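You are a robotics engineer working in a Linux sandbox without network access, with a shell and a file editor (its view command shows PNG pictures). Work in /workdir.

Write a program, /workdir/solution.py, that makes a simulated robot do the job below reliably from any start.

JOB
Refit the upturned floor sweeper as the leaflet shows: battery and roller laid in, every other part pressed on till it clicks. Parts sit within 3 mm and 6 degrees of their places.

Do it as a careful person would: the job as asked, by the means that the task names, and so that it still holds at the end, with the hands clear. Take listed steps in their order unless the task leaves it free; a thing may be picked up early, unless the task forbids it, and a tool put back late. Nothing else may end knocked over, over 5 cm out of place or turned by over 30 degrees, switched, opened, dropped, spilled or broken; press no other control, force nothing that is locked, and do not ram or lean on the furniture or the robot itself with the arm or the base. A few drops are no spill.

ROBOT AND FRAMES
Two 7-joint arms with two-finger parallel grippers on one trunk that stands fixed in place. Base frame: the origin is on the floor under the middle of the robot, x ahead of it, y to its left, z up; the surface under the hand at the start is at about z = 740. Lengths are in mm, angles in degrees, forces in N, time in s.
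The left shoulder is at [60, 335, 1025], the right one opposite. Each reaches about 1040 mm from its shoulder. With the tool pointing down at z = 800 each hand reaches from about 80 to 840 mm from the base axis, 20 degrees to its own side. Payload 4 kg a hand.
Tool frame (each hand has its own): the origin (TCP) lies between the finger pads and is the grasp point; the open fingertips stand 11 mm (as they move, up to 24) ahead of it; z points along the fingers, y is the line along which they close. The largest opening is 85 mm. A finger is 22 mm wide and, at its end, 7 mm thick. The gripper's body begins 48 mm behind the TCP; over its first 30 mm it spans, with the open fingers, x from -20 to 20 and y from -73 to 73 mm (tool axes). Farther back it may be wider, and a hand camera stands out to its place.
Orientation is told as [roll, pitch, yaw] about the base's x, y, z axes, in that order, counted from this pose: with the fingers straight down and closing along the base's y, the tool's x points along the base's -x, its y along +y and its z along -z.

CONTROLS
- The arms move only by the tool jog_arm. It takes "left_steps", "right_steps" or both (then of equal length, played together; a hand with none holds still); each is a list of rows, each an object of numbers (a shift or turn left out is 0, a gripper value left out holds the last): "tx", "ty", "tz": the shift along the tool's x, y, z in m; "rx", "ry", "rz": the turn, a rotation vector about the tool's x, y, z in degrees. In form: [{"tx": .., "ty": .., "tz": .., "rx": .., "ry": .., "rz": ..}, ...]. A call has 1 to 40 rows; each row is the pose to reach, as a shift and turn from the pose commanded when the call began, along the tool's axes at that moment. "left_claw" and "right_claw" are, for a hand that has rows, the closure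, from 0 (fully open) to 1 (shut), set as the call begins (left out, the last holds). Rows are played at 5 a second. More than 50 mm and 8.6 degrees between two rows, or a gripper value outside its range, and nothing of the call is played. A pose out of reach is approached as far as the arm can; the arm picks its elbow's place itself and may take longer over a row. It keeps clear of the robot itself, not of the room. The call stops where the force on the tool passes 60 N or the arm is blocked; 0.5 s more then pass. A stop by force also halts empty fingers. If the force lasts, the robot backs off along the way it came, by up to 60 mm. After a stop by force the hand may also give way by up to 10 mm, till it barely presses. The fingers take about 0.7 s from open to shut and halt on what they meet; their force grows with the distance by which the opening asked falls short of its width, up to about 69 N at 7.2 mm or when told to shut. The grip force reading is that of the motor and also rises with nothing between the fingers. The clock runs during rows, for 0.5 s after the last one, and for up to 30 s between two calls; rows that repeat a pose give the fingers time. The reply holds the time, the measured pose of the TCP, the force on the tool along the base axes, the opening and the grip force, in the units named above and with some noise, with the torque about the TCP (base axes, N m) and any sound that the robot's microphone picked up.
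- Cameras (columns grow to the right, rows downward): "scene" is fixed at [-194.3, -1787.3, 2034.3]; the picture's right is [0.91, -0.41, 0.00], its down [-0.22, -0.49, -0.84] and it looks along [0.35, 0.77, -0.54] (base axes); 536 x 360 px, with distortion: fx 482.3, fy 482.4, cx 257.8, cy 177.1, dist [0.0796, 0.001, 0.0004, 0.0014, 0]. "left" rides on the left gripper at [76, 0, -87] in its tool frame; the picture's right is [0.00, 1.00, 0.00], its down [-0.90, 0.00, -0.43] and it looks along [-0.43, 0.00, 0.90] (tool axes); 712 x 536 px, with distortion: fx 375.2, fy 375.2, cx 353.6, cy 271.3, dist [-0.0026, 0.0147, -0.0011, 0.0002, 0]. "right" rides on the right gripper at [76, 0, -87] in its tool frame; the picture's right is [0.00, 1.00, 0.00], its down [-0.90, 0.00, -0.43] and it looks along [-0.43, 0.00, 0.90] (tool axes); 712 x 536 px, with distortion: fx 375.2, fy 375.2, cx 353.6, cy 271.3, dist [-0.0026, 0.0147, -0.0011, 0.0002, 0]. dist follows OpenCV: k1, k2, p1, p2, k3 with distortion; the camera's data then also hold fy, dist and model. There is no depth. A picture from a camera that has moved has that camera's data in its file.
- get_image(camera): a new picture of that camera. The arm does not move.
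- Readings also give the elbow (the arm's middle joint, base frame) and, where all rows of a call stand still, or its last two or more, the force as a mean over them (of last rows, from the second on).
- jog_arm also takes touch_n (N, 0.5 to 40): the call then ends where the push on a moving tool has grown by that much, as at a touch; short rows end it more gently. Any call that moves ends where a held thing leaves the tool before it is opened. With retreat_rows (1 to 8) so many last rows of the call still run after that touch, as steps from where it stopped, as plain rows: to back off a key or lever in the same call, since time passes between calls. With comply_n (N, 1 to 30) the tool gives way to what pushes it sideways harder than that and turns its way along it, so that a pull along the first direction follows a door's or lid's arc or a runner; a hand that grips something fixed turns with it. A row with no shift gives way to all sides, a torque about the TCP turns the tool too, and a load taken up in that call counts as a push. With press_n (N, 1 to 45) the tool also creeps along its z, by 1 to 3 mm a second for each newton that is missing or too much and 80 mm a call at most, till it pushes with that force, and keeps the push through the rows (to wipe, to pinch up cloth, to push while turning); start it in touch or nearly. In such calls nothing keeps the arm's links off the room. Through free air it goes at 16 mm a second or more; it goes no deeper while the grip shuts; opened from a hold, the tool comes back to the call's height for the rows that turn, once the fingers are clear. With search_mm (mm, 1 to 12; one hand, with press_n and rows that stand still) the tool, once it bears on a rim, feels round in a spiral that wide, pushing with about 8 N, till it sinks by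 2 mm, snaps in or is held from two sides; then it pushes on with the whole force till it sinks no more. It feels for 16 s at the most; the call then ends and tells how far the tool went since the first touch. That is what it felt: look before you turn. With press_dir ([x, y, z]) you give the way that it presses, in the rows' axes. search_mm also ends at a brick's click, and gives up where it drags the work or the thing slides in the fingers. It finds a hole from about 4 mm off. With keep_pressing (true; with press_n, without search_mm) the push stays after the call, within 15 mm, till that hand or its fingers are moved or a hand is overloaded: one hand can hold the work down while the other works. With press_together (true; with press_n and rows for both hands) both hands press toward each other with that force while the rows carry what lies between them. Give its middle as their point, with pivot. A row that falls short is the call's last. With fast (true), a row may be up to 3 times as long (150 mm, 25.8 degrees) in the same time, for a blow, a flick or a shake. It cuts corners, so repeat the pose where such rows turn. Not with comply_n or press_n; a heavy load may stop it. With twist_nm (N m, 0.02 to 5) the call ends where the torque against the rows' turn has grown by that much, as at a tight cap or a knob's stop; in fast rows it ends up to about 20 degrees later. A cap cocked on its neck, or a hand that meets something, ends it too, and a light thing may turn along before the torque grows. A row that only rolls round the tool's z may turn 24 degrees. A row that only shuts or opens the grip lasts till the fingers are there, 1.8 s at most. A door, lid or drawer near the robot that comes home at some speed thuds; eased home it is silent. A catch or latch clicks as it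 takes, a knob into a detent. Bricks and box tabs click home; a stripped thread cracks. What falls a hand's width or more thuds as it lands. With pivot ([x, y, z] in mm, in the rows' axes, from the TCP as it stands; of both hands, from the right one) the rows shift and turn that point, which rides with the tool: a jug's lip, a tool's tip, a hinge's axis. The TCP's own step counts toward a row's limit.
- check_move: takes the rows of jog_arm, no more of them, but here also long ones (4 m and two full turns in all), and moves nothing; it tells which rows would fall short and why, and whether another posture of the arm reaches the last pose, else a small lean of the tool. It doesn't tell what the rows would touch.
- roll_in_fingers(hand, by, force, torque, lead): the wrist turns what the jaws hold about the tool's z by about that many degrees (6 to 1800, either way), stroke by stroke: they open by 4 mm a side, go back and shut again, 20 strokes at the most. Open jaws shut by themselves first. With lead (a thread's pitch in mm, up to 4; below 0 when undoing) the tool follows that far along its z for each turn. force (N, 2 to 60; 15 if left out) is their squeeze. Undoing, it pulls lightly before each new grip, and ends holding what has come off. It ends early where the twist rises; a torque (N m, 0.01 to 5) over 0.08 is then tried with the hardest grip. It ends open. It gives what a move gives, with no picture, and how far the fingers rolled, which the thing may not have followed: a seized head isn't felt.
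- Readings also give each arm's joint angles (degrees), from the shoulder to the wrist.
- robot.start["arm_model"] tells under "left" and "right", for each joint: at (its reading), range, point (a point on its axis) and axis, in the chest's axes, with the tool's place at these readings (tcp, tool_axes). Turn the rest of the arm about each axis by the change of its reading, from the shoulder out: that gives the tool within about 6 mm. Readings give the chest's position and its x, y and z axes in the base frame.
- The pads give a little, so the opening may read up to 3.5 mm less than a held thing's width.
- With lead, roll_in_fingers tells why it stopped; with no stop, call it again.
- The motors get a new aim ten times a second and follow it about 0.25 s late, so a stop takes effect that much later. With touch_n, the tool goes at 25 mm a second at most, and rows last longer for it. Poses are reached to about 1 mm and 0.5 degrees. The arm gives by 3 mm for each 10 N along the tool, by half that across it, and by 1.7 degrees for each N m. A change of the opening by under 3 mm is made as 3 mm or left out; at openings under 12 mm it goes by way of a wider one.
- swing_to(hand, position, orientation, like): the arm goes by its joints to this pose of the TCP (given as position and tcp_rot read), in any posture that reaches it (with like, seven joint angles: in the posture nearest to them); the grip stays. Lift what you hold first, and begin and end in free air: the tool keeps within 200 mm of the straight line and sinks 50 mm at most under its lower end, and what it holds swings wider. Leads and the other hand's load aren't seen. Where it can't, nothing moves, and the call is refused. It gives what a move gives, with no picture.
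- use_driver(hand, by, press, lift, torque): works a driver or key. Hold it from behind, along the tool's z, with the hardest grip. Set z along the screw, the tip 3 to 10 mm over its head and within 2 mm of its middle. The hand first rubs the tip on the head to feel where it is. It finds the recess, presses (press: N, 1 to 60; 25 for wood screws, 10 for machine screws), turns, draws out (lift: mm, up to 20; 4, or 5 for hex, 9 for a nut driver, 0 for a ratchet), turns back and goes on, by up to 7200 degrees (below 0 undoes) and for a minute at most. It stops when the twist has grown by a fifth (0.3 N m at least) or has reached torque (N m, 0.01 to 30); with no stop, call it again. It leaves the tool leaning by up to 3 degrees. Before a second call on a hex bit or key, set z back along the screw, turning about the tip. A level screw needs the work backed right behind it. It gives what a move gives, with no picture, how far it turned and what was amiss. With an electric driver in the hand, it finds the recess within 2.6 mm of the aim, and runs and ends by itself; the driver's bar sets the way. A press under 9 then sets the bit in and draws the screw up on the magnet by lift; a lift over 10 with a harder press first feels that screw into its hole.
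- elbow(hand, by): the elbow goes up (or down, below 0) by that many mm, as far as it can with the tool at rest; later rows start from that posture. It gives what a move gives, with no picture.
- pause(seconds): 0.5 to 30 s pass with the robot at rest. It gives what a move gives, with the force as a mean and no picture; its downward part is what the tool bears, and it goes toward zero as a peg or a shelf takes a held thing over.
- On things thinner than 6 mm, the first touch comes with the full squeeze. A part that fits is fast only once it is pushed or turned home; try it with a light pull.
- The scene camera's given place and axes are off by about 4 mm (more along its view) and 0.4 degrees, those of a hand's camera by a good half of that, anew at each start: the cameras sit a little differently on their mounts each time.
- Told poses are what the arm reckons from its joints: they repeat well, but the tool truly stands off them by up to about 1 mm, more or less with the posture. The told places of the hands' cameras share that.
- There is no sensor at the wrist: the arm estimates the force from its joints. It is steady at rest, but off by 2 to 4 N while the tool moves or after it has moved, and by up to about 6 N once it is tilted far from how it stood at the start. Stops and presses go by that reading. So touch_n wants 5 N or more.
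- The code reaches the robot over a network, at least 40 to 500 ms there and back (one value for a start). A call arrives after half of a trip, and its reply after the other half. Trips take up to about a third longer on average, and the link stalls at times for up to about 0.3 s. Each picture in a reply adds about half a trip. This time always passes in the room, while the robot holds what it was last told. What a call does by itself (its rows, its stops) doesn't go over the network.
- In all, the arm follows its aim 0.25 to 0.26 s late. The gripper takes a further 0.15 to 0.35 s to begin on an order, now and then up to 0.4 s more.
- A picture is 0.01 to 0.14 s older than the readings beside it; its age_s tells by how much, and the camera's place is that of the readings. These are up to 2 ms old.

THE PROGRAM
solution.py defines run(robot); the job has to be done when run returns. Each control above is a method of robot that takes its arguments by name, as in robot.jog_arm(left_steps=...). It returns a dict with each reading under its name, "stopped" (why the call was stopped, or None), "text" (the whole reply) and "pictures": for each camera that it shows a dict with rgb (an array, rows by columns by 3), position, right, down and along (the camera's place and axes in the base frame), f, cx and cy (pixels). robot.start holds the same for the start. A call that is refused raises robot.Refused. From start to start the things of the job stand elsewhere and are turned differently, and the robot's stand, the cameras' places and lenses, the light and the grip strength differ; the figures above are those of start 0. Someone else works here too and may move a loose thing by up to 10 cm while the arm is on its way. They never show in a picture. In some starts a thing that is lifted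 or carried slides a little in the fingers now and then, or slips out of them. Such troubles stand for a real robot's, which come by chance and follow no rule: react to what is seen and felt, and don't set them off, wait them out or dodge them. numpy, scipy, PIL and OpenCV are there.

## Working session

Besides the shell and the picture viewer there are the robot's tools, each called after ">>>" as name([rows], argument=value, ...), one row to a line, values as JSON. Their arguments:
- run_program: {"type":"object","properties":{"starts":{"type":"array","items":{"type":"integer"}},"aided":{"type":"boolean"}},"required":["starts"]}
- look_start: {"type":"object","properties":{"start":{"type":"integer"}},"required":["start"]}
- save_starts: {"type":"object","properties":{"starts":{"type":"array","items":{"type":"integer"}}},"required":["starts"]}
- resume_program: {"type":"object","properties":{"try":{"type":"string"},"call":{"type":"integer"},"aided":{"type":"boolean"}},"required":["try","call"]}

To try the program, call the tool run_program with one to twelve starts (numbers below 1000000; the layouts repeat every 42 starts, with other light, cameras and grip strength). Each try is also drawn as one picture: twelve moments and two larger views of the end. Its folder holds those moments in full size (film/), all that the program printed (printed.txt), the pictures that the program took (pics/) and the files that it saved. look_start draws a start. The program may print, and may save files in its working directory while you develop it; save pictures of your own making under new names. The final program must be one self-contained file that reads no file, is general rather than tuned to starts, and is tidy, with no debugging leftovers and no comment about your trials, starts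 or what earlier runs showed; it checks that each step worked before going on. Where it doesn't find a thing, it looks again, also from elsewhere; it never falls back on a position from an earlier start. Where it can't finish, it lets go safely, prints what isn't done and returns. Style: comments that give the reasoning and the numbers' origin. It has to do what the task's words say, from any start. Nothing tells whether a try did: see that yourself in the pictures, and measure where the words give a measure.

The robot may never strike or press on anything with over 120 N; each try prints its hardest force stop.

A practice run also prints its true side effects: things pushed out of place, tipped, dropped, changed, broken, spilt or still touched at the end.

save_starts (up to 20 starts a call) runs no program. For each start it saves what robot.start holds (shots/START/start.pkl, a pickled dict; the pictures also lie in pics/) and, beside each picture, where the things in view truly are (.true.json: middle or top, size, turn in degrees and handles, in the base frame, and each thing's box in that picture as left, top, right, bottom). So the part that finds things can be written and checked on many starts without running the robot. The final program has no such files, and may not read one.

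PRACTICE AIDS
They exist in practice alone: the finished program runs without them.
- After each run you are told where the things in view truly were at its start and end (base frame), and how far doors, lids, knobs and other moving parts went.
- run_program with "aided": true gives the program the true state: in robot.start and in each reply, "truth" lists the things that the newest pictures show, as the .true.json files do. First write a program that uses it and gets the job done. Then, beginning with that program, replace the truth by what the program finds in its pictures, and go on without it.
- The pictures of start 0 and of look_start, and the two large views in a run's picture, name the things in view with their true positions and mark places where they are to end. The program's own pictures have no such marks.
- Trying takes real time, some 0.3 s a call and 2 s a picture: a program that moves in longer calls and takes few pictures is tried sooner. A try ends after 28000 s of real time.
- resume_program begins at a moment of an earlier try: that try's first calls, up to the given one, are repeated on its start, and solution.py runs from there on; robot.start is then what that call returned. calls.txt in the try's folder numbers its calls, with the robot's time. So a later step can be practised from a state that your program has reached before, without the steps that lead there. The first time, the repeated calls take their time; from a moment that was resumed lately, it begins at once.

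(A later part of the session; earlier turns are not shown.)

```bash
cd /workdir && cat src/p8_job.py
```

```text
# ----------------------------------------------------------------------------
# The job.
# ----------------------------------------------------------------------------
# Where the left hand takes pictures of the table, as x, y and yaw; the right hand mirrors it.
SURVEY = [(610, 300, 15), (560, 450, 90), (560, 130, 90), (520, 60, 180), (540, 150, 270), (540, 330, 180)]
SECOND_SURVEY = [(700, 330, 180), (660, 520, 140), (620, 150, 150), (420, 560, 60), (380, 250, 0), (400, 30, 20)]
SURVEY_HEIGHT = 1040  # the fingers stay above the leaflet, the tallest thing there


def grip_prior(tool, T, width):
    """How firmly a held part is expected to stay as it was gripped: it slides and turns between the pads."""
    axes, pads = tool[:3, :3].T, apply(tool, (fingertip(width) - 5) * Z) - T[:3, 3]
    to_pads = np.block([[axes, axes @ np.cross(pads, np.eye(3))], [np.zeros((3, 3)), axes]])
    return to_pads.T @ stiffness(2, 0.7, 1.5, 2, 3, 2) @ to_pads


class Job:
    def __init__(self, robot):
        self.robot, self.scene = robot, Scene()
        self.arms = [Arm(robot, side) for side in ("left", "right")]

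    # Moving about ---------------------------------------------------------
    def move(self, arm, path, **options):
        """Play a path to its end; False if a touch that was asked for ended it."""
        width, feeling = arm.width, {"touch_n", "press_n"} & set(options)
        arrived = arm.jog(path, **options)
        if not (arrived or feeling or arm.reply["stopped"]) and apart(arm.tool, path[-1])[0] < 30:
            arrived = arm.jog(straight(arm.tool, path[-1], 10) + path[-1:], **options)  # the arm was only late
        if arm.held:
            thing = arm.held
            thing.pose = arm.tool @ arm.hold
            if arm.width < width - 3 or "left the tool" in str(arm.reply["stopped"]):
                arm.held = None
                raise Lost(f"the {thing.part.name} slipped out of the fingers")
        if not (arrived or feeling):
            raise Trouble(f"the {arm.side} arm did not get through: {arm.reply['stopped']}")
        return arrived

    def headroom(self, arm, tools, terrain):
        """How far the hand and what it holds could sink at each pose, keeping a safe distance for travel."""
        ends, rest = hand_cloud(round(arm.width))
        gaps = [clearance(tools, ends, terrain, 12) - 10, clearance(tools, rest, terrain, 20) - 15]
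        if arm.held:
            gaps.append(clearance(tools, np.float32(apply(arm.hold, arm.held.model.points)), terrain, 12) - 10)
        return np.min(gaps, 0)

    def raised(self, arm, tool):
        """The pose, lifted as far as travel needs."""
        return shift(z=-min(0, self.headroom(arm, tool[None], Terrain(self.scene.solids(arm.held)))[0])) @ tool

    def travel(self, arm, goal):
        """Go to the goal over whatever lies between. A held part is carried low, so that a slip does no harm."""
        if arm.joints[5] < 0 or abs(arm.joints[4]) > 135:
            self.untangle(arm)
        tools = np.array([arm.tool] + arm.path_to(goal))
        floor = tools[:, 2, 3] - self.headroom(arm, tools, Terrain(self.scene.solids(arm.held)))
        if not arm.held:  # the empty hand passes over any part, even one that has been moved
            lowest = (tools[:, 2, :3] @ np.vstack(hand_cloud(round(arm.width))).T).min(1)
            floor = np.maximum(floor, TABLE + 100 - lowest)
        floor = np.minimum(np.maximum.accumulate(floor), np.maximum.accumulate(floor[::-1])[::-1])
        steps_off = abs(np.arange(len(tools)) - np.arange(len(tools))[:, None])
        tools[:, 2, 3] = np.maximum(tools[:, 2, 3], (floor - 25 * (steps_off - 1).clip(0)).max(1))
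        self.move(arm, straight(arm.tool, tools[0], 25) + list(tools[1:]) + straight(tools[-1], goal, 25) + [goal])

    def untangle(self, arm):
        """Bring an arm that has ended in an odd posture back to its usual one, high over everything."""
        note("UNTANGLE", arm.joints)  # DEV
        back = unit((arm.shoulder - arm.tool[:3, 3]) * (1, 1, 0)) * (np.linalg.norm(arm.shoulder - arm.tool[:3, 3]) > 650)
        arm.jog(straight(arm.tool, shift(*100 * back + (1100 - arm.tool[2, 3]) * Z) @ arm.tool))
        arm.swing(self.rest(arm))

    def rest(self, arm):
        return shift(380, 480 * arm.sign, 1080) @ turn(Z, 90 * arm.sign) @ DOWN

    def park(self, arm):
        if apart(arm.tool, self.rest(arm))[0] > 30:
            self.travel(arm, self.rest(arm))

    def other(self, arm):
        return self.arms[arm is self.arms[0]]

    def use(self, arm):
        self.park(self.other(arm))

    # Looking --------------------------------------------------------------
    def tour(self, stations):
        """Pictures of the whole table, by one hand after the other."""
        views = []
        for arm in self.arms:
            self.use(arm)
            for x, y, yaw in stations:
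                self.travel(arm, shift(x, arm.sign * y, SURVEY_HEIGHT) @ turn(Z, arm.sign * yaw) @ DOWN)
                views.append(arm.look())
        return views

    def survey(self):
        views = [View(self.robot.start["pictures"][arm.side], arm.camera, arm.width) for arm in self.arms]
        for stations in SURVEY, SECOND_SURVEY:
            views += self.tour(stations)
            if self.scene.calibrate(views):
                self.scene.review(views, WHOLE_TABLE, on_sweeper=False)
                if all(thing.pose is not None for thing in self.scene.things):
                    break
        if self.scene.mat is None:
            raise Trouble("the sweeper was not found")

    def look_around(self, point, start_yaw):
        """Review the table around a point, from three sides."""
        point, views = np.r_[point[:2], TABLE + 40], []
        arm = self.arms[int(point[1] < 0)]
        self.use(arm)
        outward = unit((point - arm.shoulder) * (1, 1, 0))
        for yaw in start_yaw + np.array([0, 120, 240]):
            # 40 mm aside and 190 mm back puts the point in the middle of the picture. Far off, the tool has to lean.
            tools = np.array([self.raised(arm, shift(*point) @ lean(slope * outward - Z) @ turn(-Z, arm.sign * yaw) @ shift(40, 0, -190))
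                              for slope in (0, 0.2, -0.2, 0.4, 0.7, 1.1)])
            for tool in tools[arm.posture(tools)[0] > 5][:1]:
                self.travel(arm, tool)
                views.append(arm.look())
        self.scene.review(views, (point - (240, 240, 46), point + (240, 240, 98)), on_sweeper=True)

    def look_for(self, thing):
        """Find a part again: around its last place, all over the table, and on the sweeper."""
        last, thing.pose = thing.pose, None
        if last is not None:
            self.look_around(last[:3, 3], 40)
        for stations in SURVEY, SECOND_SURVEY:
            if thing.pose is None:
                self.scene.review(self.tour(stations), WHOLE_TABLE, on_sweeper=False)
            if thing.pose is None:
                self.look_around(self.scene.sweeper.pose[:3, 3], 40 + 60 * (stations is SURVEY))
        return thing.pose is not None

    def find_sweeper(self, arm, views):
        """The sweeper has been moved: find it in these pictures, and in one from higher up if need be."""
        scene = self.scene
        for rise in 60, 0:
            held = [(arm.held.model, view.tool @ arm.hold) for view in views if arm.held and view.camera is arm.camera]
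            middle = scene.sweeper.pose[:3, 3]
            for rated, T in search(SWEEPER, Evidence(views, SWEEPER.colours, middle - (280, 280, 76), middle + (280, 280, 20), held), held, 0)[:1]:
                note("found sweeper", rated, T)  # DEV
                if rated > SURE + 0.1:
                    scene.sweeper.pose = T
                    return
            if rise:
                self.move(arm, straight(arm.tool, shift(z=rise) @ arm.tool, 20))
                views.append(arm.look())
        raise Trouble("the sweeper is not where it was")

    def watch(self, arm, thing):
        """Set the other hand's camera to see the thing from the side: one picture hardly tells depth and tilt."""
        helper, model = self.other(arm), thing.model
        middle, hand = apply(thing.pose, model.middle), hand_solid(round(arm.width))
        tools = np.array([shift(*middle) @ turn(Z, bearing) @ turn(Y, slant) @ DOWN @ turn(Z, yaw) @ shift(55, 0, -210)
                          for slant in (25, 40, 55) for bearing in range(0, 360, 20) for yaw in range(0, 360, 45)])
        margin, roll = helper.posture(tools)
        wrists = tools[:, :3, 3] - helper.hand * tools[:, :3, 2] - apply(arm.tool, -arm.hand * Z)
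        index = np.flatnonzero((margin > 15) & (helper.sign * wrists[:, 1] > 180))
        index = index[self.headroom(helper, tools[index], Terrain(self.scene.solids())) > 10]
        own_sight, points = middle - (arm.tool @ arm.camera.mount)[:3, 3], apply(thing.pose, model.patches[::5])
        worth = {}
        for k in index:
            eye = (tools[k] @ helper.camera.mount)[:3, 3]
            shown = 1 - hand.hides(apply(inv(arm.tool), points), apply(inv(arm.tool), eye), 1.5).mean()
            # Past 55 degrees from above, the marks on the sweeper's floor get too flat to measure.
            worth[k] = (shown + np.sin(np.radians(angle(middle - eye, own_sight))) - abs(angle(eye - middle, Z) - 50) / 50
                        + min(margin[k], 35) / 100 - abs(roll[k] - helper.roll) / 1000)
        for k in sorted(worth, key=worth.get, reverse=True):
            if hand.distance(apply(inv(arm.tool) @ tools[k], np.vstack(hand_cloud(OPENING)))).min() > 50:
                self.travel(helper, tools[k])
                return

    def look_at_sweeper(self, arm):
        """This hand's picture, the other's if that is not parked, and the sweeper's pose in them (None if it had moved)."""
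        views, helper = [arm.look()], self.other(arm)
        if apart(helper.tool, self.rest(helper))[0] > 30:
            views.append(helper.look())
            views[1].hands.append((hand_solid(round(arm.width)), arm.tool))
        sweeper = self.scene.refit_sweeper(views)
        if sweeper is None:
            self.find_sweeper(arm, views)
        return views, sweeper

    # Handling a part ------------------------------------------------------
    def pick(self, thing, seat):
        """Take the part on the first leg of its way to the seat. Returns the arm and that leg's goal."""
        scene, part = self.scene, thing.part
        terrain = Terrain(scene.solids(thing))
        arm, grip, width, goal = route(part, thing.pose, scene.sweeper.pose @ seat, scene.spots(thing), self.arms, terrain, thing.failed)
        note("route", part.name, arm.side, width, thing.pose @ grip @ DOWN, goal)  # DEV
        self.use(arm)
        self.travel(arm, self.raised(arm, shift(z=15) @ thing.pose @ grip @ shift(z=-35)))
        if not scene.refit(thing, [arm.look()], [thing.pose]):
            raise Trouble(f"the {part.name} lies otherwise than planned")
        tool = thing.pose @ grip
        opening = max(min(OPENING, width + 2 * gap) for gap in (GAP, 7, 10)
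                      if gap == GAP or room(tool[None], width + 2 * gap, terrain)[0] >= 0)
        before = tool @ shift(z=-30)
        self.move(arm, straight(arm.tool, before, 15) + [before] * 3, width=opening)
        self.move(arm, straight(arm.tool, tool, 5) + [tool], touch_n=10)
        thing.failed.append((grip, width))
        if apart(arm.tool, tool)[0] > 3:
            raise Lost(f"the fingers met something on their way to the {part.name}")
        self.move(arm, [arm.tool], width=0)
        if not -4.5 < arm.width - width < 2.5:  # the pads give by up to 3.5 mm
            self.move(arm, [arm.tool], width=opening)
            raise Lost(f"the fingers did not close on the {part.name} as planned")
        thing.failed.pop()
        arm.held, arm.hold, thing.presses = thing, inv(grip), 0
        arm.sounds.clear()
        return arm, goal

    def let_go(self, arm):
        """Open the fingers a little and draw them back."""
        arm.held = None
        self.move(arm, [arm.tool], width=min(OPENING, arm.width + 2 * GAP + 1))
        self.withdraw(arm)

    def withdraw(self, arm):
        """Draw the empty fingers back, and open them fully."""
        back = arm.tool @ shift(z=-35)
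        if not arm.jog(straight(arm.tool, back, 12)):  # after a push, the first rows only take that push off
            self.move(arm, straight(arm.tool, back, 12))
        up = shift(z=20) @ arm.tool
        self.move(arm, straight(arm.tool, up, 12) + [up] * 3, width=OPENING)

    def refit_held(self, arm, views):
        """Measure how the part sits in the fingers. It may have slid or swung between the pads."""
        model, expected = arm.held.model, arm.tool @ arm.hold
        pads = arm.tool @ shift(z=fingertip(arm.width) - 5)
        slides = [np.eye(4), shift(4), shift(-4), shift(z=4), shift(z=9), turn(Y, 8), turn(Y, -8), turn(Y, 18), turn(Y, -18)]
        starts = [pads @ slide @ inv(pads) @ expected for slide in slides]
        fits = [fit(model, T, views, grip_prior(arm.tool, T, arm.width), reaches=reaches)
                for T, reaches in [(expected, FINE)] + [(T, WIDE) for T in starts]]
        supports = np.array([edge_support(model, T, views)[0] for T in fits])
        T = fits[np.argmax(supports > supports.max() - 0.02)]  # among equals, the one that has slid least
        note("held", supports[0], supports.max(), offset(arm.hold, inv(arm.tool) @ T) * (1, 1, 1, 57.3, 57.3, 57.3))  # DEV
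        record("held", name=arm.held.part.name, expected=expected, T=T, views=views, width=arm.width)  # DEV
        if supports.max() < SURE - 0.08:
            raise Lost(f"the {arm.held.part.name} does not sit in the fingers as thought")
        arm.hold, arm.held.pose = inv(arm.tool) @ T, T

    def handiest(self, arm, goals):
        """Of these poses of the held part and their twins, the one that the arm reaches best."""
        goals = np.vstack([goal @ arm.held.part.twins for goal in goals])
        tools = goals @ inv(arm.hold)
        costs = strain(tools, arm.width, [arm], Terrain(self.scene.solids(arm.held)))[0].clip(0, 100)
        return goals[(costs + abs(arm.posture(tools)[1] - arm.roll) / 200).argmin()]

    def set_down(self, arm, goals):
        """Set the held part down on the mat, in one of these poses."""
        goal = self.handiest(arm, goals)
        self.travel(arm, self.raised(arm, shift(z=10) @ goal @ inv(arm.hold)))
        self.lower(arm, shift(z=-4) @ goal)
        self.let_go(arm)

    def line_up(self, arm, place):
        """Bring the held part just over a place in the sweeper's frame. Returns that place's pose, as last seen."""
        scene, thing = self.scene, arm.held
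        over = shift(z=4 - apply(place, thing.model.corners)[:, 2].min()) @ place
        for _ in range(5):
            if apart(thing.pose, scene.sweeper.pose @ over)[0] > 25:
                self.use(arm)
                self.travel(arm, self.raised(arm, shift(z=6) @ scene.sweeper.pose @ over @ inv(arm.hold)))
                self.watch(arm, thing)
            views, sweeper = self.look_at_sweeper(arm)
            if sweeper is None:
                continue
            self.refit_held(arm, views)
            record("goal", goal=sweeper @ place)  # DEV
            error = offset(thing.pose, sweeper @ over)
            note("error", error * (1, 1, 1, 57.3, 57.3, 57.3))  # DEV
            tool = sweeper @ over @ inv(arm.hold)
            self.move(arm, straight(arm.tool, tool, 5) + [tool])
            if np.linalg.norm(error[:2]) < 2.5 and np.linalg.norm(error[3:]) < 0.04:
                break
        else:
            raise Trouble(f"the {thing.part.name} could not be lined up")
        for _ in range(4):  # the joints stick, so that a move ends up to 1 mm off
            miss = offset(thing.pose, sweeper @ over)[:3] * (1, 1, 0)
            note("miss", miss)  # DEV
            if np.linalg.norm(miss) < 0.6:
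                break
            self.move(arm, [shift(*0.6 * miss) @ arm.tool] * 2)
        return sweeper @ place

    def lower(self, arm, goal):
        """Lower the held part straight down to its goal. Returns how far over it the part has stopped."""
        end = shift(z=goal[2, 3] - arm.held.pose[2, 3]) @ arm.tool
        self.move(arm, straight(arm.tool, end, 3) + [end], touch_n=8)
        note("down", offset(arm.held.pose, goal)[:3])  # DEV
        return arm.held.pose[2, 3] - goal[2, 3]

    def press(self, arm, force, further=0, **options):
        """Push straight down, then ease off: the arm is a spring, and would go on pushing."""
        self.move(arm, [arm.tool] * 8, press_n=force, press_dir=-Z, **options)
        if further and "snap" not in arm.sounds:
            arm.jog([shift(z=-further) @ arm.tool] * 4)
        self.move(arm, [arm.tool] * 5, press_n=4, press_dir=-Z)

    def lay_in(self, arm, seat, drop):
        """Put the held part into its seat and let go. Pressed in the grip, it would slide or roll between the pads."""
        thing, sweeper = arm.held, self.scene.sweeper
        place = inv(sweeper.pose) @ self.handiest(arm, [sweeper.pose @ shift(z=drop) @ seat])
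        inside = max(3.5, thing.model.peg / 2)  # a catch holds a part up by under 2.6 mm, a rim by 5 or more
        for attempt in range(3):
            goal = self.line_up(arm, place)
            above = arm.tool
            if self.lower(arm, goal) > inside and attempt:
                self.press(arm, 10, search_mm=4)
                note("searched", offset(thing.pose, goal)[:3])  # DEV
            if thing.pose[2, 3] - goal[2, 3] < inside:
                break
            for _ in range(2):  # the first move only takes the push off
                self.move(arm, straight(arm.tool, shift(z=above[2, 3] - arm.tool[2, 3]) @ arm.tool, 5))
        else:
            raise Trouble(f"the {thing.part.name} did not go in")
        self.let_go(arm)
        self.inspect(arm, thing, shift(z=-drop) @ place)

    def press_home(self, thing, seat):
        """Press a part that stands in its seat with the shut fingertips."""
        scene = self.scene
        tops = apply(scene.sweeper.pose @ seat, thing.part.twins[:2, :3, :3] @ thing.part.push)
        tools = np.array([shift(*top + 10 * Z) @ lean(slope * unit(top * (1, 1, 0)) - Z) @ turn(Z, yaw) @ shift(z=-fingertip(0))
                          for top in tops for slope in (0, 0.2, 0.4) for yaw in range(0, 360, 30)])
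        ways = [[np.dot(apart(arm.tool, tool), (1 / 500, 1 / 300)) for tool in tools] for arm in self.arms]
        costs = strain(tools, 0, self.arms, Terrain(scene.solids())) + ways
        if not np.isfinite(costs.min()):
            raise Trouble(f"no hand reaches the {thing.part.name} to press it")
        which, index = np.unravel_index(costs.argmin(), costs.shape)
        arm, tool = self.arms[which], inv(scene.sweeper.pose) @ tools[index]
        self.use(arm)
        self.travel(arm, self.raised(arm, shift(z=20) @ tools[index]))
        if self.look_at_sweeper(arm)[1] is None:
            raise Lost("the sweeper has been moved")
        tool = scene.sweeper.pose @ tool
        self.move(arm, straight(arm.tool, tool, 5) + [tool], width=0)
        arm.sounds.clear()
        if self.move(arm, straight(arm.tool, shift(z=-18) @ arm.tool, 3), touch_n=8):
            raise Lost(f"the fingertips did not meet the {thing.part.name}")
        # 45 N is the most that press_n gives; 7 mm further add about 9 N for a stiff catch.
        self.press(arm, 45, further=7)
        thing.presses += 1
        self.withdraw(arm)
        if "snap" not in arm.sounds:
            self.watch(arm, thing)
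        self.inspect(arm, thing, seat)

    def inspect(self, arm, thing, seat):
        """Measure a part that has just been let go over its seat. A click tells that it is level and right down."""
        thing.clicked |= "snap" in arm.sounds
        views, sweeper = self.look_at_sweeper(arm)
        self.park(self.other(arm))
        if sweeper is None:
            raise Lost("the sweeper has been moved")
        self.scene.refit(thing, views, [sweeper @ seat] + [thing.pose] * (not thing.clicked))
        record("inspect", name=thing.part.name, expected=sweeper @ seat, T=thing.pose, views=views, width=arm.width)  # DEV
        thing.pose = self.scene.sweeper.pose @ inv(sweeper) @ thing.pose

    def advance(self, thing, seat):
        """One leg of a part's way: pick it up, then set it down turned or put it into its seat."""
        arm, goal = self.pick(thing, seat)
        drop = (inv(self.scene.sweeper.pose) @ goal - seat)[:3, 3]
        if np.linalg.norm(drop) < 20:
            self.lay_in(arm, seat, drop[2])
        else:
            self.set_down(arm, [goal])

    def free_hands(self):
        """After a mishap: set a part that is still held down on the mat, and draw the fingers back."""
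        for arm in self.arms:
            if arm.held:
                self.use(arm)
                self.set_down(arm, placings(arm.held.model, [arm.held.pose[2, :3]], self.scene.spots(arm.held)))
            elif arm.width < OPENING - 2:
                self.let_go(arm)

    def fit_in(self, thing):
        """Bring one part into its seat, starting over whenever something goes wrong."""
        scene, part = self.scene, thing.part
        lost = thing.pose is None
        for _ in range(12):
            try:
                self.free_hands()
                if lost and not self.look_for(thing):
                    break
                lost = False
                seat = min(scene.free_seats(part), key=lambda seat: apart(scene.sweeper.pose @ seat, thing.pose)[0])
                error = part.error(thing.pose, scene.sweeper.pose @ seat)
                note("state", part.name, error, thing.clicked)  # DEV
                # A catch holds its part a little high and askew, but a turn stays once it has clicked.
                stands_in = (error < ((3, 6, 12, 3.5) if part.push else (2.5, 2.5, 5, 5))).all()
                if thing.clicked or (stands_in and (not part.push or thing.presses == 3)):
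                    thing.seat = seat
                    if part.push and not thing.clicked:
                        print(f"Not sure: the {part.name} is in its place, but was not heard to click.")
                    elif max(error[:2]) > 3 or max(error[2:]) > 6:
                        print(f"Not sure: the {part.name} has clicked, but seems to sit askew.")
                    return
                if stands_in:
                    self.press_home(thing, seat)
                else:
                    self.advance(thing, seat)
            except Trouble as trouble:
                note("TROUBLE", trouble)  # DEV
                lost = lost or isinstance(trouble, Lost) or any(arm.held for arm in self.arms)
        raise Trouble(f"the {part.name} " + ("was not found" if thing.pose is None else "would not go into its place"))

    def run(self):
        self.survey()
        for thing in self.scene.parts:
            self.fit_in(thing)
        for arm in self.arms:
            self.park(arm)


def run(robot):
    robot = Logged(robot)  # DEV
    try:
        Job(robot).run()
    except Trouble as trouble:
        print("Not done:", trouble)
```

```bash
cd /workdir && cat src/p0_head.py src/p1_geom.py src/p2_models.py
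```

```text
import functools
import itertools
import re
from dataclasses import dataclass, field

import cv2
import numpy as np
from scipy.linalg import block_diag
from scipy.spatial import ConvexHull
from scipy.spatial.transform import Rotation
# ----------------------------------------------------------------------------
# Geometry. Lengths are in mm, angles in degrees, poses are 4 x 4 matrices.
# ----------------------------------------------------------------------------
X, Y, Z = np.eye(3)
DOWN = np.diag([-1.0, 1.0, -1.0, 1.0])  # the tool at roll = pitch = yaw = 0


def unit(v):
    v = np.asarray(v, float)
    return v / np.maximum(np.linalg.norm(v, axis=-1, keepdims=True), 1e-12)


def pose(position=(0, 0, 0), rotation=np.eye(3)):
    T = np.eye(4)
    T[:3, :3], T[:3, 3] = rotation, position
    return T


def shift(x=0.0, y=0.0, z=0.0):
    return pose((x, y, z))


def turn(axis, degrees):
    return pose(rotation=cv2.Rodrigues(unit(axis) * np.radians(degrees))[0])


def inv(T):
    return pose(-T[:3, :3].T @ T[:3, 3], T[:3, :3].T)


def apply(T, points):
    return points @ T[:3, :3].T + T[:3, 3]


def nudged(T, step):
    """T moved by step[:3] and turned about its own origin by step[3:] (radians)."""
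    return pose(T[:3, 3] + step[:3], cv2.Rodrigues(np.array(step[3:], float))[0] @ T[:3, :3])


def offset(A, B):
    """The step that takes A to B, in the form that nudged() takes."""
    return np.r_[B[:3, 3] - A[:3, 3], Rotation.from_matrix(B[:3, :3] @ A[:3, :3].T).as_rotvec()]


def apart(A, B):
    """Distance and angle between two poses."""
    step = offset(A, B)
    return np.linalg.norm(step[:3]), np.degrees(np.linalg.norm(step[3:]))


def angle(a, b):
    return np.degrees(np.arccos(np.clip(unit(a) @ unit(b), -1, 1)))


def heading(v):
    return np.degrees(np.arctan2(v[1], v[0]))


def wrap(degrees):
    return (degrees + 180) % 360 - 180


def swing(a, b):
    """The shortest turn that takes direction a to direction b."""
    axis = np.cross(a, b)
    if np.linalg.norm(axis) < 1e-9:
        axis = np.cross(a, X if abs(unit(a)[0]) < 0.9 else Y)
    return turn(axis, angle(a, b))


def box(x, y, z, foot=0.0, head=0.0):
    """Corners of a box. x and y are half sizes or ranges; foot and head are its chamfers."""
    (x0, x1), (y0, y1) = ((-v, v) if np.isscalar(v) else v for v in (x, y))
    levels = ((z[0], foot), (z[0] + foot, 0), (z[1] - head, 0), (z[1], head))
    return np.array([(a, b, h) for h, c in levels for a in (x0 + c, x1 - c) for b in (y0 + c, y1 - c)])


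def lathe(profile, sides=32):
    """Corners of a body turned about z from (radius, height) pairs."""
    a = np.arange(sides) * 2 * np.pi / sides
    return np.array([(r * np.cos(t), r * np.sin(t), h) for r, h in profile for t in a])


def circle(x, y, radius):
    return lathe([(radius, 0)], int(np.clip(2.5 * radius, 16, 180))) + (x, y, 0)


def rectangle(x, y, half_x, half_y):
    return np.array([(x + a * half_x, y + b * half_y, 0) for a, b in ((-1, -1), (1, -1), (1, 1), (-1, 1))])


def along_edge(a, b, spacing):
    n = max(1, round(np.linalg.norm(b - a) / spacing))
    return a + (b - a) * ((np.arange(n) + 0.5) / n)[:, None], (b - a) / n


class Solid:
    """A union of convex pieces, each given by its corners."""

    def __init__(self, pieces):
        self.hulls = [ConvexHull(corners) for corners in pieces]
        planes = [np.unique(h.equations.round(5), axis=0) for h in self.hulls]
        self.first = np.cumsum([0] + [len(p) for p in planes[:-1]])
        self.normals, self.offsets = np.vstack(planes)[:, :3], np.vstack(planes)[:, 3]
        self.corners = np.vstack([h.points[h.vertices] for h in self.hulls])

    def piece_distances(self, points):
        return np.maximum.reduceat(points @ self.normals.T + self.offsets, self.first, axis=1)

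    def distance(self, points):
        """Signed distance; off a corner it errs on the near side."""
        return self.piece_distances(points).min(1)

    def hides(self, points, eye, grow=-0.2):
        """Which of the points' sight lines to the eye pass through the solid."""
        near = points @ self.normals.T + (self.offsets - grow)
        far = self.normals @ eye + (self.offsets - grow)
        cut = near / np.where(near == far, 1e-9, near - far)
        enter = np.where(near > 0, np.where(far > 0, 2.0, cut), 0.0)
        leave = np.where((near <= 0) & (far > 0), cut, 1.0)
        return (np.maximum.reduceat(enter, self.first, axis=1)
                < np.minimum.reduceat(leave, self.first, axis=1)).any(1)


class Model(Solid):
    """A solid with coloured pieces and the edges that a camera can see on it.

    Twins are the turns that leave its shape as it is. Lines are closed outlines drawn on its top.
    A peg is the length under its origin that can stand in a hole.
    """

    def __init__(self, pieces, twins, lines=(), peg=0.0, spacing=3.0, edges=True):
        super().__init__([corners for _, corners in pieces])
        self.twins, self.peg = twins, peg
        self.colours = sorted({colour for colour, _ in pieces if colour})
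        self.middle = apply(np.mean(twins, 0), (self.corners.min(0) + self.corners.max(0)) / 2)
        self.radius = np.linalg.norm(self.corners - self.middle, axis=1).max()
        samples, patches = [], []
        generator = np.random.default_rng(0)
        for index, ((colour, _), hull) in enumerate(zip(pieces, self.hulls)):
            normals = hull.equations[:, :3]
            for face, corners in enumerate(hull.simplices):
                for k, other in enumerate(hull.neighbors[face]):
                    if edges and other > face and normals[face] @ normals[other] < 0.9999:
                        points, step = along_edge(*hull.points[np.delete(corners, k)], spacing)
                        samples += [(p, step, normals[face], normals[other], index) for p in points]
            triangles = hull.points[hull.simplices]
            area = np.linalg.norm(np.cross(*(triangles[:, 1:] - triangles[:, :1]).swapaxes(0, 1)), axis=1) / 2
            for face in generator.choice(len(area), int(area.sum() / spacing ** 2 / 2) + 1, p=area / area.sum()):
                patches.append((generator.dirichlet([1, 1, 1]) @ triangles[face], normals[face], colour))
        for line in lines:
            for a, b in zip(line, np.roll(line, -1, 0)):
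                points, step = along_edge(a, b, spacing)
                samples += [(p, step, Z, Z, -1) for p in points]
        points, steps, side_a, side_b, owner = map(np.array, zip(*samples))
        # A bend of over 50 degrees shows as a line; a gentler one only as an outline.
        sharp = (np.einsum("ij,ij->i", side_a, side_b) < 0.64) | (owner < 0)
        # No edge shows where it is buried in another piece or where a face runs on flush past it.
        buried, flush = True, False
        for a, b in ((side_a, side_b), (side_b, side_a)):
            onward = unit(b - a * np.einsum("ij,ij->i", a, b)[:, None])
            buried &= self.distance(points - 0.3 * onward + 0.3 * a) < 0
            flush |= ((self.distance(points + 0.6 * onward - 0.1 * a) < 0)
                      & (self.distance(points + 0.6 * onward + 0.1 * a) > 0) & sharp)
        keep = (owner < 0) | ~(buried | flush)
        self.points, self.steps, self.sharp = points[keep], steps[keep], sharp[keep]
        self.side_a, self.side_b = side_a[keep], side_b[keep]
        points, normals, colours = map(np.array, zip(*patches))
        keep = (self.distance(points + 0.3 * normals) > 0.1) & (colours != "")
        self.patches, self.patch_normals, self.patch_colours = points[keep], normals[keep], colours[keep]

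    def seen_edges(self, eye):
        """Indices of the edge samples that show from the eye (in the model's frame)."""
        sight = eye - self.points
        a, b = (np.einsum("ij,ij->i", side, sight) > 0 for side in (self.side_a, self.side_b))
        index = np.flatnonzero((a != b) | (a & self.sharp))
        return index[~self.hides(self.points[index], eye)]

    def seen_patches(self, eye):
        sight = unit(eye - self.patches)
        index = np.flatnonzero(np.einsum("ij,ij->i", self.patch_normals, sight) > 0.3)
        return index[~self.hides(self.patches[index], eye)]


# ----------------------------------------------------------------------------
# The things of the job, as measured in close pictures from several sides.
# ----------------------------------------------------------------------------
def rounded_slab(x, half_y, z, radius):
    """Corners of a slab that spans the range x, with its upright edges rounded."""
    arc = np.radians(np.arange(0, 91, 30))
    return np.array([(end + sx * radius * (np.cos(a) - 1), sy * (half_y + radius * (np.sin(a) - 1)), h)
                     for end, sx in zip(x, (-1, 1)) for sy in (-1, 1) for a in arc for h in z])


def stem(radius, length):
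    return lathe([(radius, 0), (radius, 3 - length), (radius - 1.4, -length)], 16)


def tuft(k):
    """The two pieces of a side brush's k-th arm, which rises by 7 degrees."""
    T = turn(Z, 90 + 120 * k) @ shift(z=5.5) @ turn(Y, 83)
    return [("teal", apply(T, lathe([(2, 11), (2, 25.5)], 12))),
            ("", apply(T, lathe([(1.3, 25.5), (4, 46)], 12) * (0.5, 1, 1)))]


def turns(count, axis=Z):
    return [turn(axis, 360 * k / count) for k in range(count)]


ALONG_X = turn(Y, 90)
AXLE = shift(z=33) @ ALONG_X

BATTERY = Model([("blue", box(36, 19, (0, 26), 2.5)), ("white", box(15, 4, (26, 35.5)))], turns(2))
COVER = Model([("grey", box(36, 19, (-6, 0), 2.0)), ("grey", box(43, 25, (0, 3), 0.8, 0.8)),
               ("grey", box(19, 5.7, (2, 12.8), head=0.8))], turns(2), peg=6)
ROLLER = Model([("orange", apply(ALONG_X, lathe([(16.7, -69), (16.7, 69)], 24))),
                ("grey", box((69, 79), 14, (-8, 8))), ("grey", box((-79, -69), 14, (-8, 8)))],
               [a @ b for a in turns(2) for b in turns(2, X)])
GUARD = Model([("teal", apply(T, corners)) for T in turns(2) for corners in (
    box(71, (18.5, 28.5), (0, 9)),
    np.vstack([rounded_slab((75, 85), 28.5, (0, 9), 4), box((71, 75), 28.5, (0, 9))]),
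    stem(3, 7) + (55, 24.5, 0))], turns(2), peg=7)
DRIVE = Model([("grey", box(21, 43, (0, 35), 3.0)),
               ("grey", apply(AXLE, lathe([(26, -9.5), (28, -7.5), (28, 7.5), (26, 9.5)]))),
               ("grey", apply(AXLE, lathe([(18.5, -10), (18.5, 10)])))], turns(2))
CASTOR = Model([("grey", lathe([(17, 0), (17, 11.5)])),
                ("white", lathe([(13 * np.cos(a), 11 + 13 * np.sin(a)) for a in np.radians([0, 18, 36, 54, 71, 88])], 20)),
                ("grey", stem(4, 14))], turns(24), [circle(0, 0, 13.1) + 11.5 * Z], peg=14, spacing=2.0)
BRUSH = Model([("teal", lathe([(12.7, 0), (12.7, 12)])), ("grey", stem(4, 10))] + tuft(0) + tuft(1) + tuft(2),
              turns(3), peg=10, spacing=2.0)

# The sweeper's frame lies in the middle of its upturned floor, with y toward the castor.
SWEEPER_RADIUS, SWEEPER_HEIGHT = 150.0, 70.0
TROUGH = np.array([(sx * x, -14 + sx * y, 0) for sx in (1, -1)
                   for x, y in ((70.5, -20), (70.5, -14.5), (79.5, -14.5), (79.5, 14.5), (70.5, 14.5), (70.5, 20))])
WELLS = [(rectangle(0, 60, 36.5, 19.5), 42), (rectangle(0, -14, 79.5, 14.5), 16), (rectangle(0, -14, 70.5, 20), 29),
         (rectangle(113, 0, 21.5, 43.5), 35), (rectangle(-113, 0, 21.5, 43.5), 35)]  # outline, depth


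class Sweeper(Model):
    hollows = Solid([np.vstack([outline + 3 * Z, outline - depth * Z]) for outline, depth in WELLS])

    def hides(self, points, eye, grow=-0.2):
        """What lies in a well shows through its mouth."""
        mouth = points + (eye - points) * (points[:, 2:] / (points[:, 2:] - eye[2])).clip(0)
        shows = (self.hollows.distance(points) < 1) & (self.hollows.distance(mouth) < 0.3)
        return super().hides(points, eye, grow) & ~shows


SWEEPER = Sweeper(
    [("white", lathe([(SWEEPER_RADIUS, 0), (SWEEPER_RADIUS, -SWEEPER_HEIGHT)], 48))], turns(1),
    [circle(0, 0, SWEEPER_RADIUS), circle(0, 121, 4.5), rectangle(0, 60, 36.5, 19.5), TROUGH,
     rectangle(0, -92, 52, 27.5), circle(55, 10.5, 3.5), circle(-55, -38.5, 3.5)]
    + [line for s in (-1, 1) for line in (
        rectangle(113 * s, 0, 21.5, 43.5), rectangle(42 * s, 120, 9, 6), rectangle(122 * s, 66, 4, 7),
        circle(90 * s, 88, 11), circle(90 * s, 88, 7.5), circle(90 * s, 88, 4.5),
        circle(60 * s, 45, 3), circle(122 * s, -60, 3), circle(85 * s, -100, 3))],
    spacing=4.0, edges=False)
BOARD = Model([("wood", rounded_slab((-100, 100), 145, (0, 18), 10))], turns(2), spacing=8.0)
LEAFLET = Model([("white", np.array([(x, y, z) for x in (-210, 210) for y, z in ((-96, 0), (96, 0), (0, 265))]))],
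                turns(2), spacing=8.0)
TABLE = 740.0


# ----------------------------------------------------------------------------
# The hand, in the tool's frame, measured with the other hand's camera.
# ----------------------------------------------------------------------------
OPENING = 85.0


def fingertip(width):
    """How far the fingertips stand ahead of the TCP.

    The fingers swing on 57.5 mm links, which gives the stated 11 mm (open) to 24 mm (shut).
    """
    return np.sqrt(57.5 ** 2 - (width / 2 - 5.5) ** 2) - 33.0


def finger_pieces(width):
    w, tip = width / 2, fingertip(width)
    knuckle = np.array([(58 + 6 * w / 42.5, -64 - 23 * w / 42.5)])  # the outer link's upper end

    def link(half_x, ends, thick):
        return np.array([(x, y + dy, z + dz) for x in (-half_x, half_x) for y, z in ends
                         for dy in (-thick, thick) for dz in (-thick, thick)])

    one = [box(11, (w, w + 7), (tip - 38, tip)),
           box(8, (w + 7, w + 13), (tip - 38, tip - 6)),
           link(14, [(w + 7, tip - 45), (w + 23, tip - 50)], 7),
           link(14, [(w + 23, tip - 50), knuckle[0]], 7),
           link(19, [(w + 8, tip - 47), (13, -80)], 6)]
    return [corners * (1, side, 1) for side in (1, -1) for corners in one]


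HAND_PIECES = [np.vstack([box(20, 22, (-100, -48)), box(20, 42, (-100, -80))]),  # palm
               lathe([(39, -100), (39, -240)], 12),                              # gripper body and wrist
               box((-57, -33), 19, (-125, -82)),                                 # box on its back
               np.vstack([box((62, 97), 15, (-118, -84)), box((35, 40), 8, (-130, -115))]),  # hand camera
               box((35, 80), 48, (-176, -134)),                                  # the wrist's own camera
               lathe([(52, -240), (52, -355)], 12)]


@functools.cache
def hand_solid(width, pieces=len(HAND_PIECES)):
    return Solid(finger_pieces(width) + HAND_PIECES[:pieces])
```

```bash
cd /workdir && cat src/p3_vision.py
```

```text
# ----------------------------------------------------------------------------
# Pictures, and fitting a model's edges to them.
# ----------------------------------------------------------------------------
# Shades of each colour, measured on the things under varied light and glare: the means, then
# the spreads, of log(red / green), log(blue / green) and log(brightness / white).
SHADES = {
    "blue": [(-0.14, 0.17, -0.22, 0.08, 0.06, 0.20), (-0.46, 0.34, -0.50, 0.10, 0.05, 0.25)],
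    "teal": [(-0.46, -0.01, -0.30, 0.15, 0.03, 0.20), (-0.42, -0.07, -0.65, 0.15, 0.06, 0.30)],
    "orange": [(0.40, -0.67, -0.40, 0.05, 0.11, 0.14), (0.51, -0.87, -0.70, 0.06, 0.10, 0.25)],
    "grey": [(0.00, 0.00, -0.70, 0.025, 0.025, 0.32), (0.07, -0.09, -1.30, 0.06, 0.07, 0.40)],
    "white": [(0.00, 0.00, 0.00, 0.025, 0.025, 0.10), (0.01, -0.01, -0.15, 0.03, 0.03, 0.14)],
    "wood": [(0.11, -0.19, -0.11, 0.025, 0.04, 0.12), (0.16, -0.30, -0.45, 0.035, 0.06, 0.30)],
    "mat": [(-0.08, -0.10, -0.52, 0.025, 0.028, 0.16), (-0.08, -0.14, -1.00, 0.05, 0.05, 0.45)],
}
COLOURS = list(SHADES)


def colour_chances(rgb, white):
    """For each pixel, the chance of each of COLOURS."""
    rgb = rgb / white + 0.02
    features = np.log([rgb[..., 0] / rgb[..., 1], rgb[..., 2] / rgb[..., 1], rgb.mean(-1)])
    likely = [sum((1 + sum(((f - m) / s) ** 2 for f, m, s in zip(features, shade[:3], shade[3:])) / 6) ** -4.5
                  / float(np.prod(shade[3:])) for shade in shades) for shades in SHADES.values()]  # Student's t
    return np.stack(likely, -1) / (sum(likely) + 0.1)[..., None]


def slopes_of(rgb):
    """Slopes of brightness and two colour differences, and the brightness to judge them by."""
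    mix = np.float32([[0.33, 0.34, 0.33], [1.1, -1.1, 0], [0.45, 0.45, -0.9]])
    image = cv2.transform(cv2.GaussianBlur(rgb, (0, 0), 0.8), mix)
    return (np.dstack([cv2.Sobel(image, cv2.CV_32F, *d, scale=0.125) for d in ((1, 0), (0, 1))]),
            cv2.GaussianBlur(image[..., 0], (0, 0), 2.0).clip(0, 0.9) + 0.1)


def packed(image, kind):
    """An image of values up to 1 as whole numbers, which take less memory."""
    return (image * np.iinfo(kind).max).round().astype(kind)


def sample(image, pixels):
    """The values of a packed image at the pixels."""
    grid = pixels.reshape(len(pixels), -1, 2).astype(np.float32)
    values = cv2.remap(image, grid, None, cv2.INTER_LINEAR, borderMode=cv2.BORDER_REPLICATE)
    return values.reshape(pixels.shape[:-1] + image.shape[2:]) / np.float32(np.iinfo(image.dtype).max)


def told_pose(picture):
    axes = np.array([picture["right"], picture["down"], picture["along"]]).T
    return pose(picture["position"], Rotation.from_matrix(axes).as_matrix())


class Camera:
    """What is learnt about one hand camera: its place on the hand and its colour cast."""

    def __init__(self, picture, tool):
        # Its told place and the tool's reading differ steadily by about 1 mm. The hand is
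        # steered by the reading, so pictures are placed by it too, through the stated mount.
        self.bias = shift(*apply(tool, np.array([75.8, 0, -87])) - picture["position"])
        self.mount = inv(tool) @ self.bias @ told_pose(picture)
        self.error = np.eye(4)
        self.white = np.ones(3, np.float32)

    def balance(self, views, floor=None):
        """Take the sweeper's floor for white: at the given points, or else the brightest broad area."""
        views = [view for view in views if view.camera is self]
        for view in views:
            view.plan = None
        if floor is None:
            pixels, band = np.vstack([view.rgb[::6, ::6].reshape(-1, 3) for view in views]) / np.float32(255), [93, 98]
        else:
            pixels, band = np.vstack([sample(view.rgb, view.pixels(floor))[view.sees(floor)] for view in views]), [50, 85]
        if len(pixels):
            low, high = np.percentile(pixels.min(1), band)
            self.white = np.median(pixels[(pixels.min(1) >= low) & (pixels.min(1) <= high)], axis=0)


class View:
    """One picture, with the pose of the hand that took it and what blocks its sight."""

    def __init__(self, picture, camera, width):
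        self.camera, self.told = camera, camera.bias @ told_pose(picture)
        self.tool = self.told @ inv(camera.mount)
        self.focal = np.array([picture["f"], picture.get("fy", picture["f"])])
        self.centre = np.array([picture["cx"], picture["cy"]])
        self.lens = np.array(picture.get("dist", np.zeros(5)), float)
        self.hands = [(hand_solid(round(width), 1), self.tool)]
        self.rgb = np.ascontiguousarray(picture["rgb"], np.uint8)
        self.size = np.array(self.rgb.shape[1::-1])
        slopes, brightness = slopes_of(self.rgb / np.float32(255))
        self.slopes, self.brightness = packed(slopes, np.int16), packed(brightness, np.uint8)
        # Most of a picture is plain, so the median slope measures the grain.
        self.grain = float(np.median(np.linalg.norm(slopes[::3, ::3, :3], axis=2)))
        self.plan = None  # its features as seen from straight above, once they are needed

    @property
    def frame(self):
        return self.told @ self.camera.error

    def move(self, T):
        """Correct the picture's place."""
        self.told, self.hands[0] = T @ self.told, (self.hands[0][0], T @ self.tool)

    def project(self, points):
        """Pixels of points given in the camera's frame."""
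        x, y = (points[:, :2] / np.maximum(points[:, 2:], 1.0)).clip(-1.5, 1.5).T
        k1, k2, p1, p2, k3 = self.lens
        r = x * x + y * y
        bulge = 1 + r * (k1 + r * (k2 + r * k3))
        return np.c_[x * bulge + 2 * p1 * x * y + p2 * (r + 2 * x * x),
                     y * bulge + 2 * p2 * x * y + p1 * (r + 2 * y * y)] * self.focal + self.centre

    def pixels(self, points):
        return self.project(apply(inv(self.frame), points))

    def sees(self, points, blockers=()):
        """Which points lie in the picture with no finger or other thing before them."""
        pixels, eye = self.pixels(points), self.frame[:3, 3]
        seen = ((pixels > 4) & (pixels < self.size - 5)).all(1) & ((points - eye) @ self.frame[:3, 2] > 20)
        for solid, T, grow in [(*hand, 1.5) for hand in self.hands] + [(*b, 0.5) for b in blockers]:
            back = inv(T)
            seen[seen] = ~solid.hides(apply(back, points[seen]), apply(back, eye), grow)
        return seen


class Outline:
    """The edge samples of a model that one view shows, and where the picture has them."""

    def __init__(self, model, T, view, blockers):
        index = model.seen_edges(apply(inv(T), view.frame[:3, 3]))
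        index = index[view.sees(apply(T, model.points[index]), blockers)]
        self.view, self.index = view, index
        self.points, self.steps = model.points[index], model.steps[index]

    def match(self, T, reach):
        """Look across each sample, up to `reach` pixels, for an edge that runs its way."""
        view = self.view
        local = inv(view.frame) @ T
        middle = view.project(apply(local, self.points))
        along = view.project(apply(local, self.points + self.steps)) - middle
        self.length = np.minimum(np.linalg.norm(along, axis=1), 8.0)
        along = unit(along)
        self.across = along[:, ::-1] * (1, -1)
        stride = 0.5 if reach < 4 else 1.0
        offsets = np.arange(-np.ceil(reach) - stride, np.ceil(reach) + 1.5 * stride, stride)
        line = middle[:, None] + offsets[:, None] * self.across[:, None]
        slopes = sum(sample(view.slopes, line + k * 0.3 * (self.length[:, None] * along)[:, None])
                     for k in (-1, 0, 1)) / 3
        over, lengthwise = (np.linalg.norm(slopes[..., :3] * d[:, None, :1] + slopes[..., 3:] * d[:, None, 1:], axis=2)
                            for d in (self.across, along))
        contrast = (over - lengthwise - 1.2 * view.grain).clip(0)[:, 1:-1] / sample(view.brightness, line)[:, 1:-1]
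        peak = (over[:, 1:-1] > over[:, :-2]) & (over[:, 1:-1] >= over[:, 2:])
        strength = peak * contrast / (contrast + 0.012)
        best = (strength * np.exp(-(offsets[1:-1] / reach) ** 2)).argmax(1)
        rows = np.arange(len(best))
        before, at, after = (over[rows, best + k] for k in range(3))
        self.gap = offsets[best + 1] + stride * (0.5 * (before - after) / (before - 2 * at + after - 1e-9)).clip(-1, 1)
        self.strength = strength[rows, best]
        self.found = middle + self.gap[:, None] * self.across

    def equations(self, T, scale):
        """Residuals, their weights, and their slopes by the model's and the camera's pose."""
        frame = self.view.frame
        world = apply(T, self.points)
        local = apply(inv(frame), world)
        residual = np.einsum("ij,ij->i", self.found - self.view.project(local), self.across)
        slope = np.c_[self.across, -np.einsum("ij,ij->i", self.across, local[:, :2] / local[:, 2:])]
        slope *= self.view.focal[0] / local[:, 2:]
        in_world = slope @ frame[:3, :3].T
        # Neighbouring samples err alike: 25 px of edge count as one measurement good to 0.4 px.
        weight = self.strength ** 2 * self.length / 25 / 0.4 ** 2 / (1 + (residual / scale) ** 2) ** 2
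        return (residual, weight, np.c_[in_world, np.cross(world - T[:3, 3], in_world)],
                -np.c_[slope, np.cross(local, slope)])


def outlines(model, T, views, blockers):
    return [o for o in (Outline(model, T, view, blockers) for view in views) if len(o.index) > 3]


def stiffness(*sigmas):
    """A prior's weights from its spreads in x, y, z (mm) and about them (degrees)."""
    return np.diag(1 / (np.array(sigmas, float) * np.r_[1, 1, 1, np.radians([1, 1, 1])]) ** 2)


FREE = stiffness(30, 30, 30, 30, 30, 30)
ROUGH, FINE = (9, 7, 5, 4, 3, 2.5, 2), (3, 2.5, 2, 2)  # search reaches in px, round by round


def fit(model, T, views, prior=FREE, anchor=None, reaches=ROUGH, blockers=()):
    """Move the model from T onto the views' edges; the prior holds it to the anchor pose."""
    anchor = T if anchor is None else anchor
    for count, reach in enumerate(reaches):
        if count % 2 == 0:
            seen = outlines(model, T, views, blockers)
        for outline in seen:
            outline.match(T, reach)
        for _ in range(2):
            H, g = prior.copy(), prior @ offset(T, anchor)
            for outline in seen:
                residual, weight, J, _ = outline.equations(T, 0.6 * reach)
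                H += J.T @ (J * weight[:, None])
                g += J.T @ (residual * weight)
            T = nudged(T, np.linalg.solve(H, g))
    return T


def edge_support(model, T, views, blockers=()):
    """The share of the visible edge length that the pictures confirm, and that length in px."""
    confirmed = total = 0.0
    for outline in outlines(model, T, views, blockers):
        outline.match(T, 2.5)
        confirmed += outline.length @ (outline.strength * np.exp(-0.5 * (outline.gap / 1.1) ** 2))
        total += outline.length.sum()
    return confirmed / (total + 20), total


def colour_support(model, T, views, blockers=()):
    """How well the model's visible surface has its own colours in the pictures, from 0 to 1."""
    chances = [0.0]
    for view in views:
        index = model.seen_patches(apply(inv(T), view.frame[:3, 3]))[::3]
        index = index[view.sees(apply(T, model.patches[index]), blockers)]
        if len(index):
            seen = colour_chances(sample(view.rgb, view.pixels(apply(T, model.patches[index]))), view.camera.white)
            chances += [row[COLOURS.index(colour)] for row, colour in zip(seen, model.patch_colours[index])]
    return np.mean(chances)


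def calibrate(model, T, views, prior, blockers=()):
    """Fit a model's pose and the cameras' errors on their mounts together."""
    cameras = list(dict.fromkeys(view.camera for view in views))
    mount = stiffness(2.5, 2.5, 2.5, 0.3, 0.3, 0.3)  # the stated size of these errors
    anchor = T
    for reach in ROUGH + FINE:
        seen = outlines(model, T, views, blockers)
        for outline in seen:
            outline.match(T, reach)
        for _ in range(2):
            H = block_diag(prior, *[mount] * len(cameras))
            g = H @ np.concatenate([offset(T, anchor)] + [offset(c.error, np.eye(4)) for c in cameras])
            for outline in seen:
                residual, weight, by_model, by_camera = outline.equations(T, 0.6 * reach)
                J = np.hstack([by_model] + [by_camera * (c is outline.view.camera) for c in cameras])
                H += J.T @ (J * weight[:, None])
                g += J.T @ (residual * weight)
            steps = np.linalg.solve(H, g).reshape(-1, 6)
            T = nudged(T, steps[0])
            for camera, step in zip(cameras, steps[1:]):
                camera.error = camera.error @ nudged(np.eye(4), step)
    return T
```

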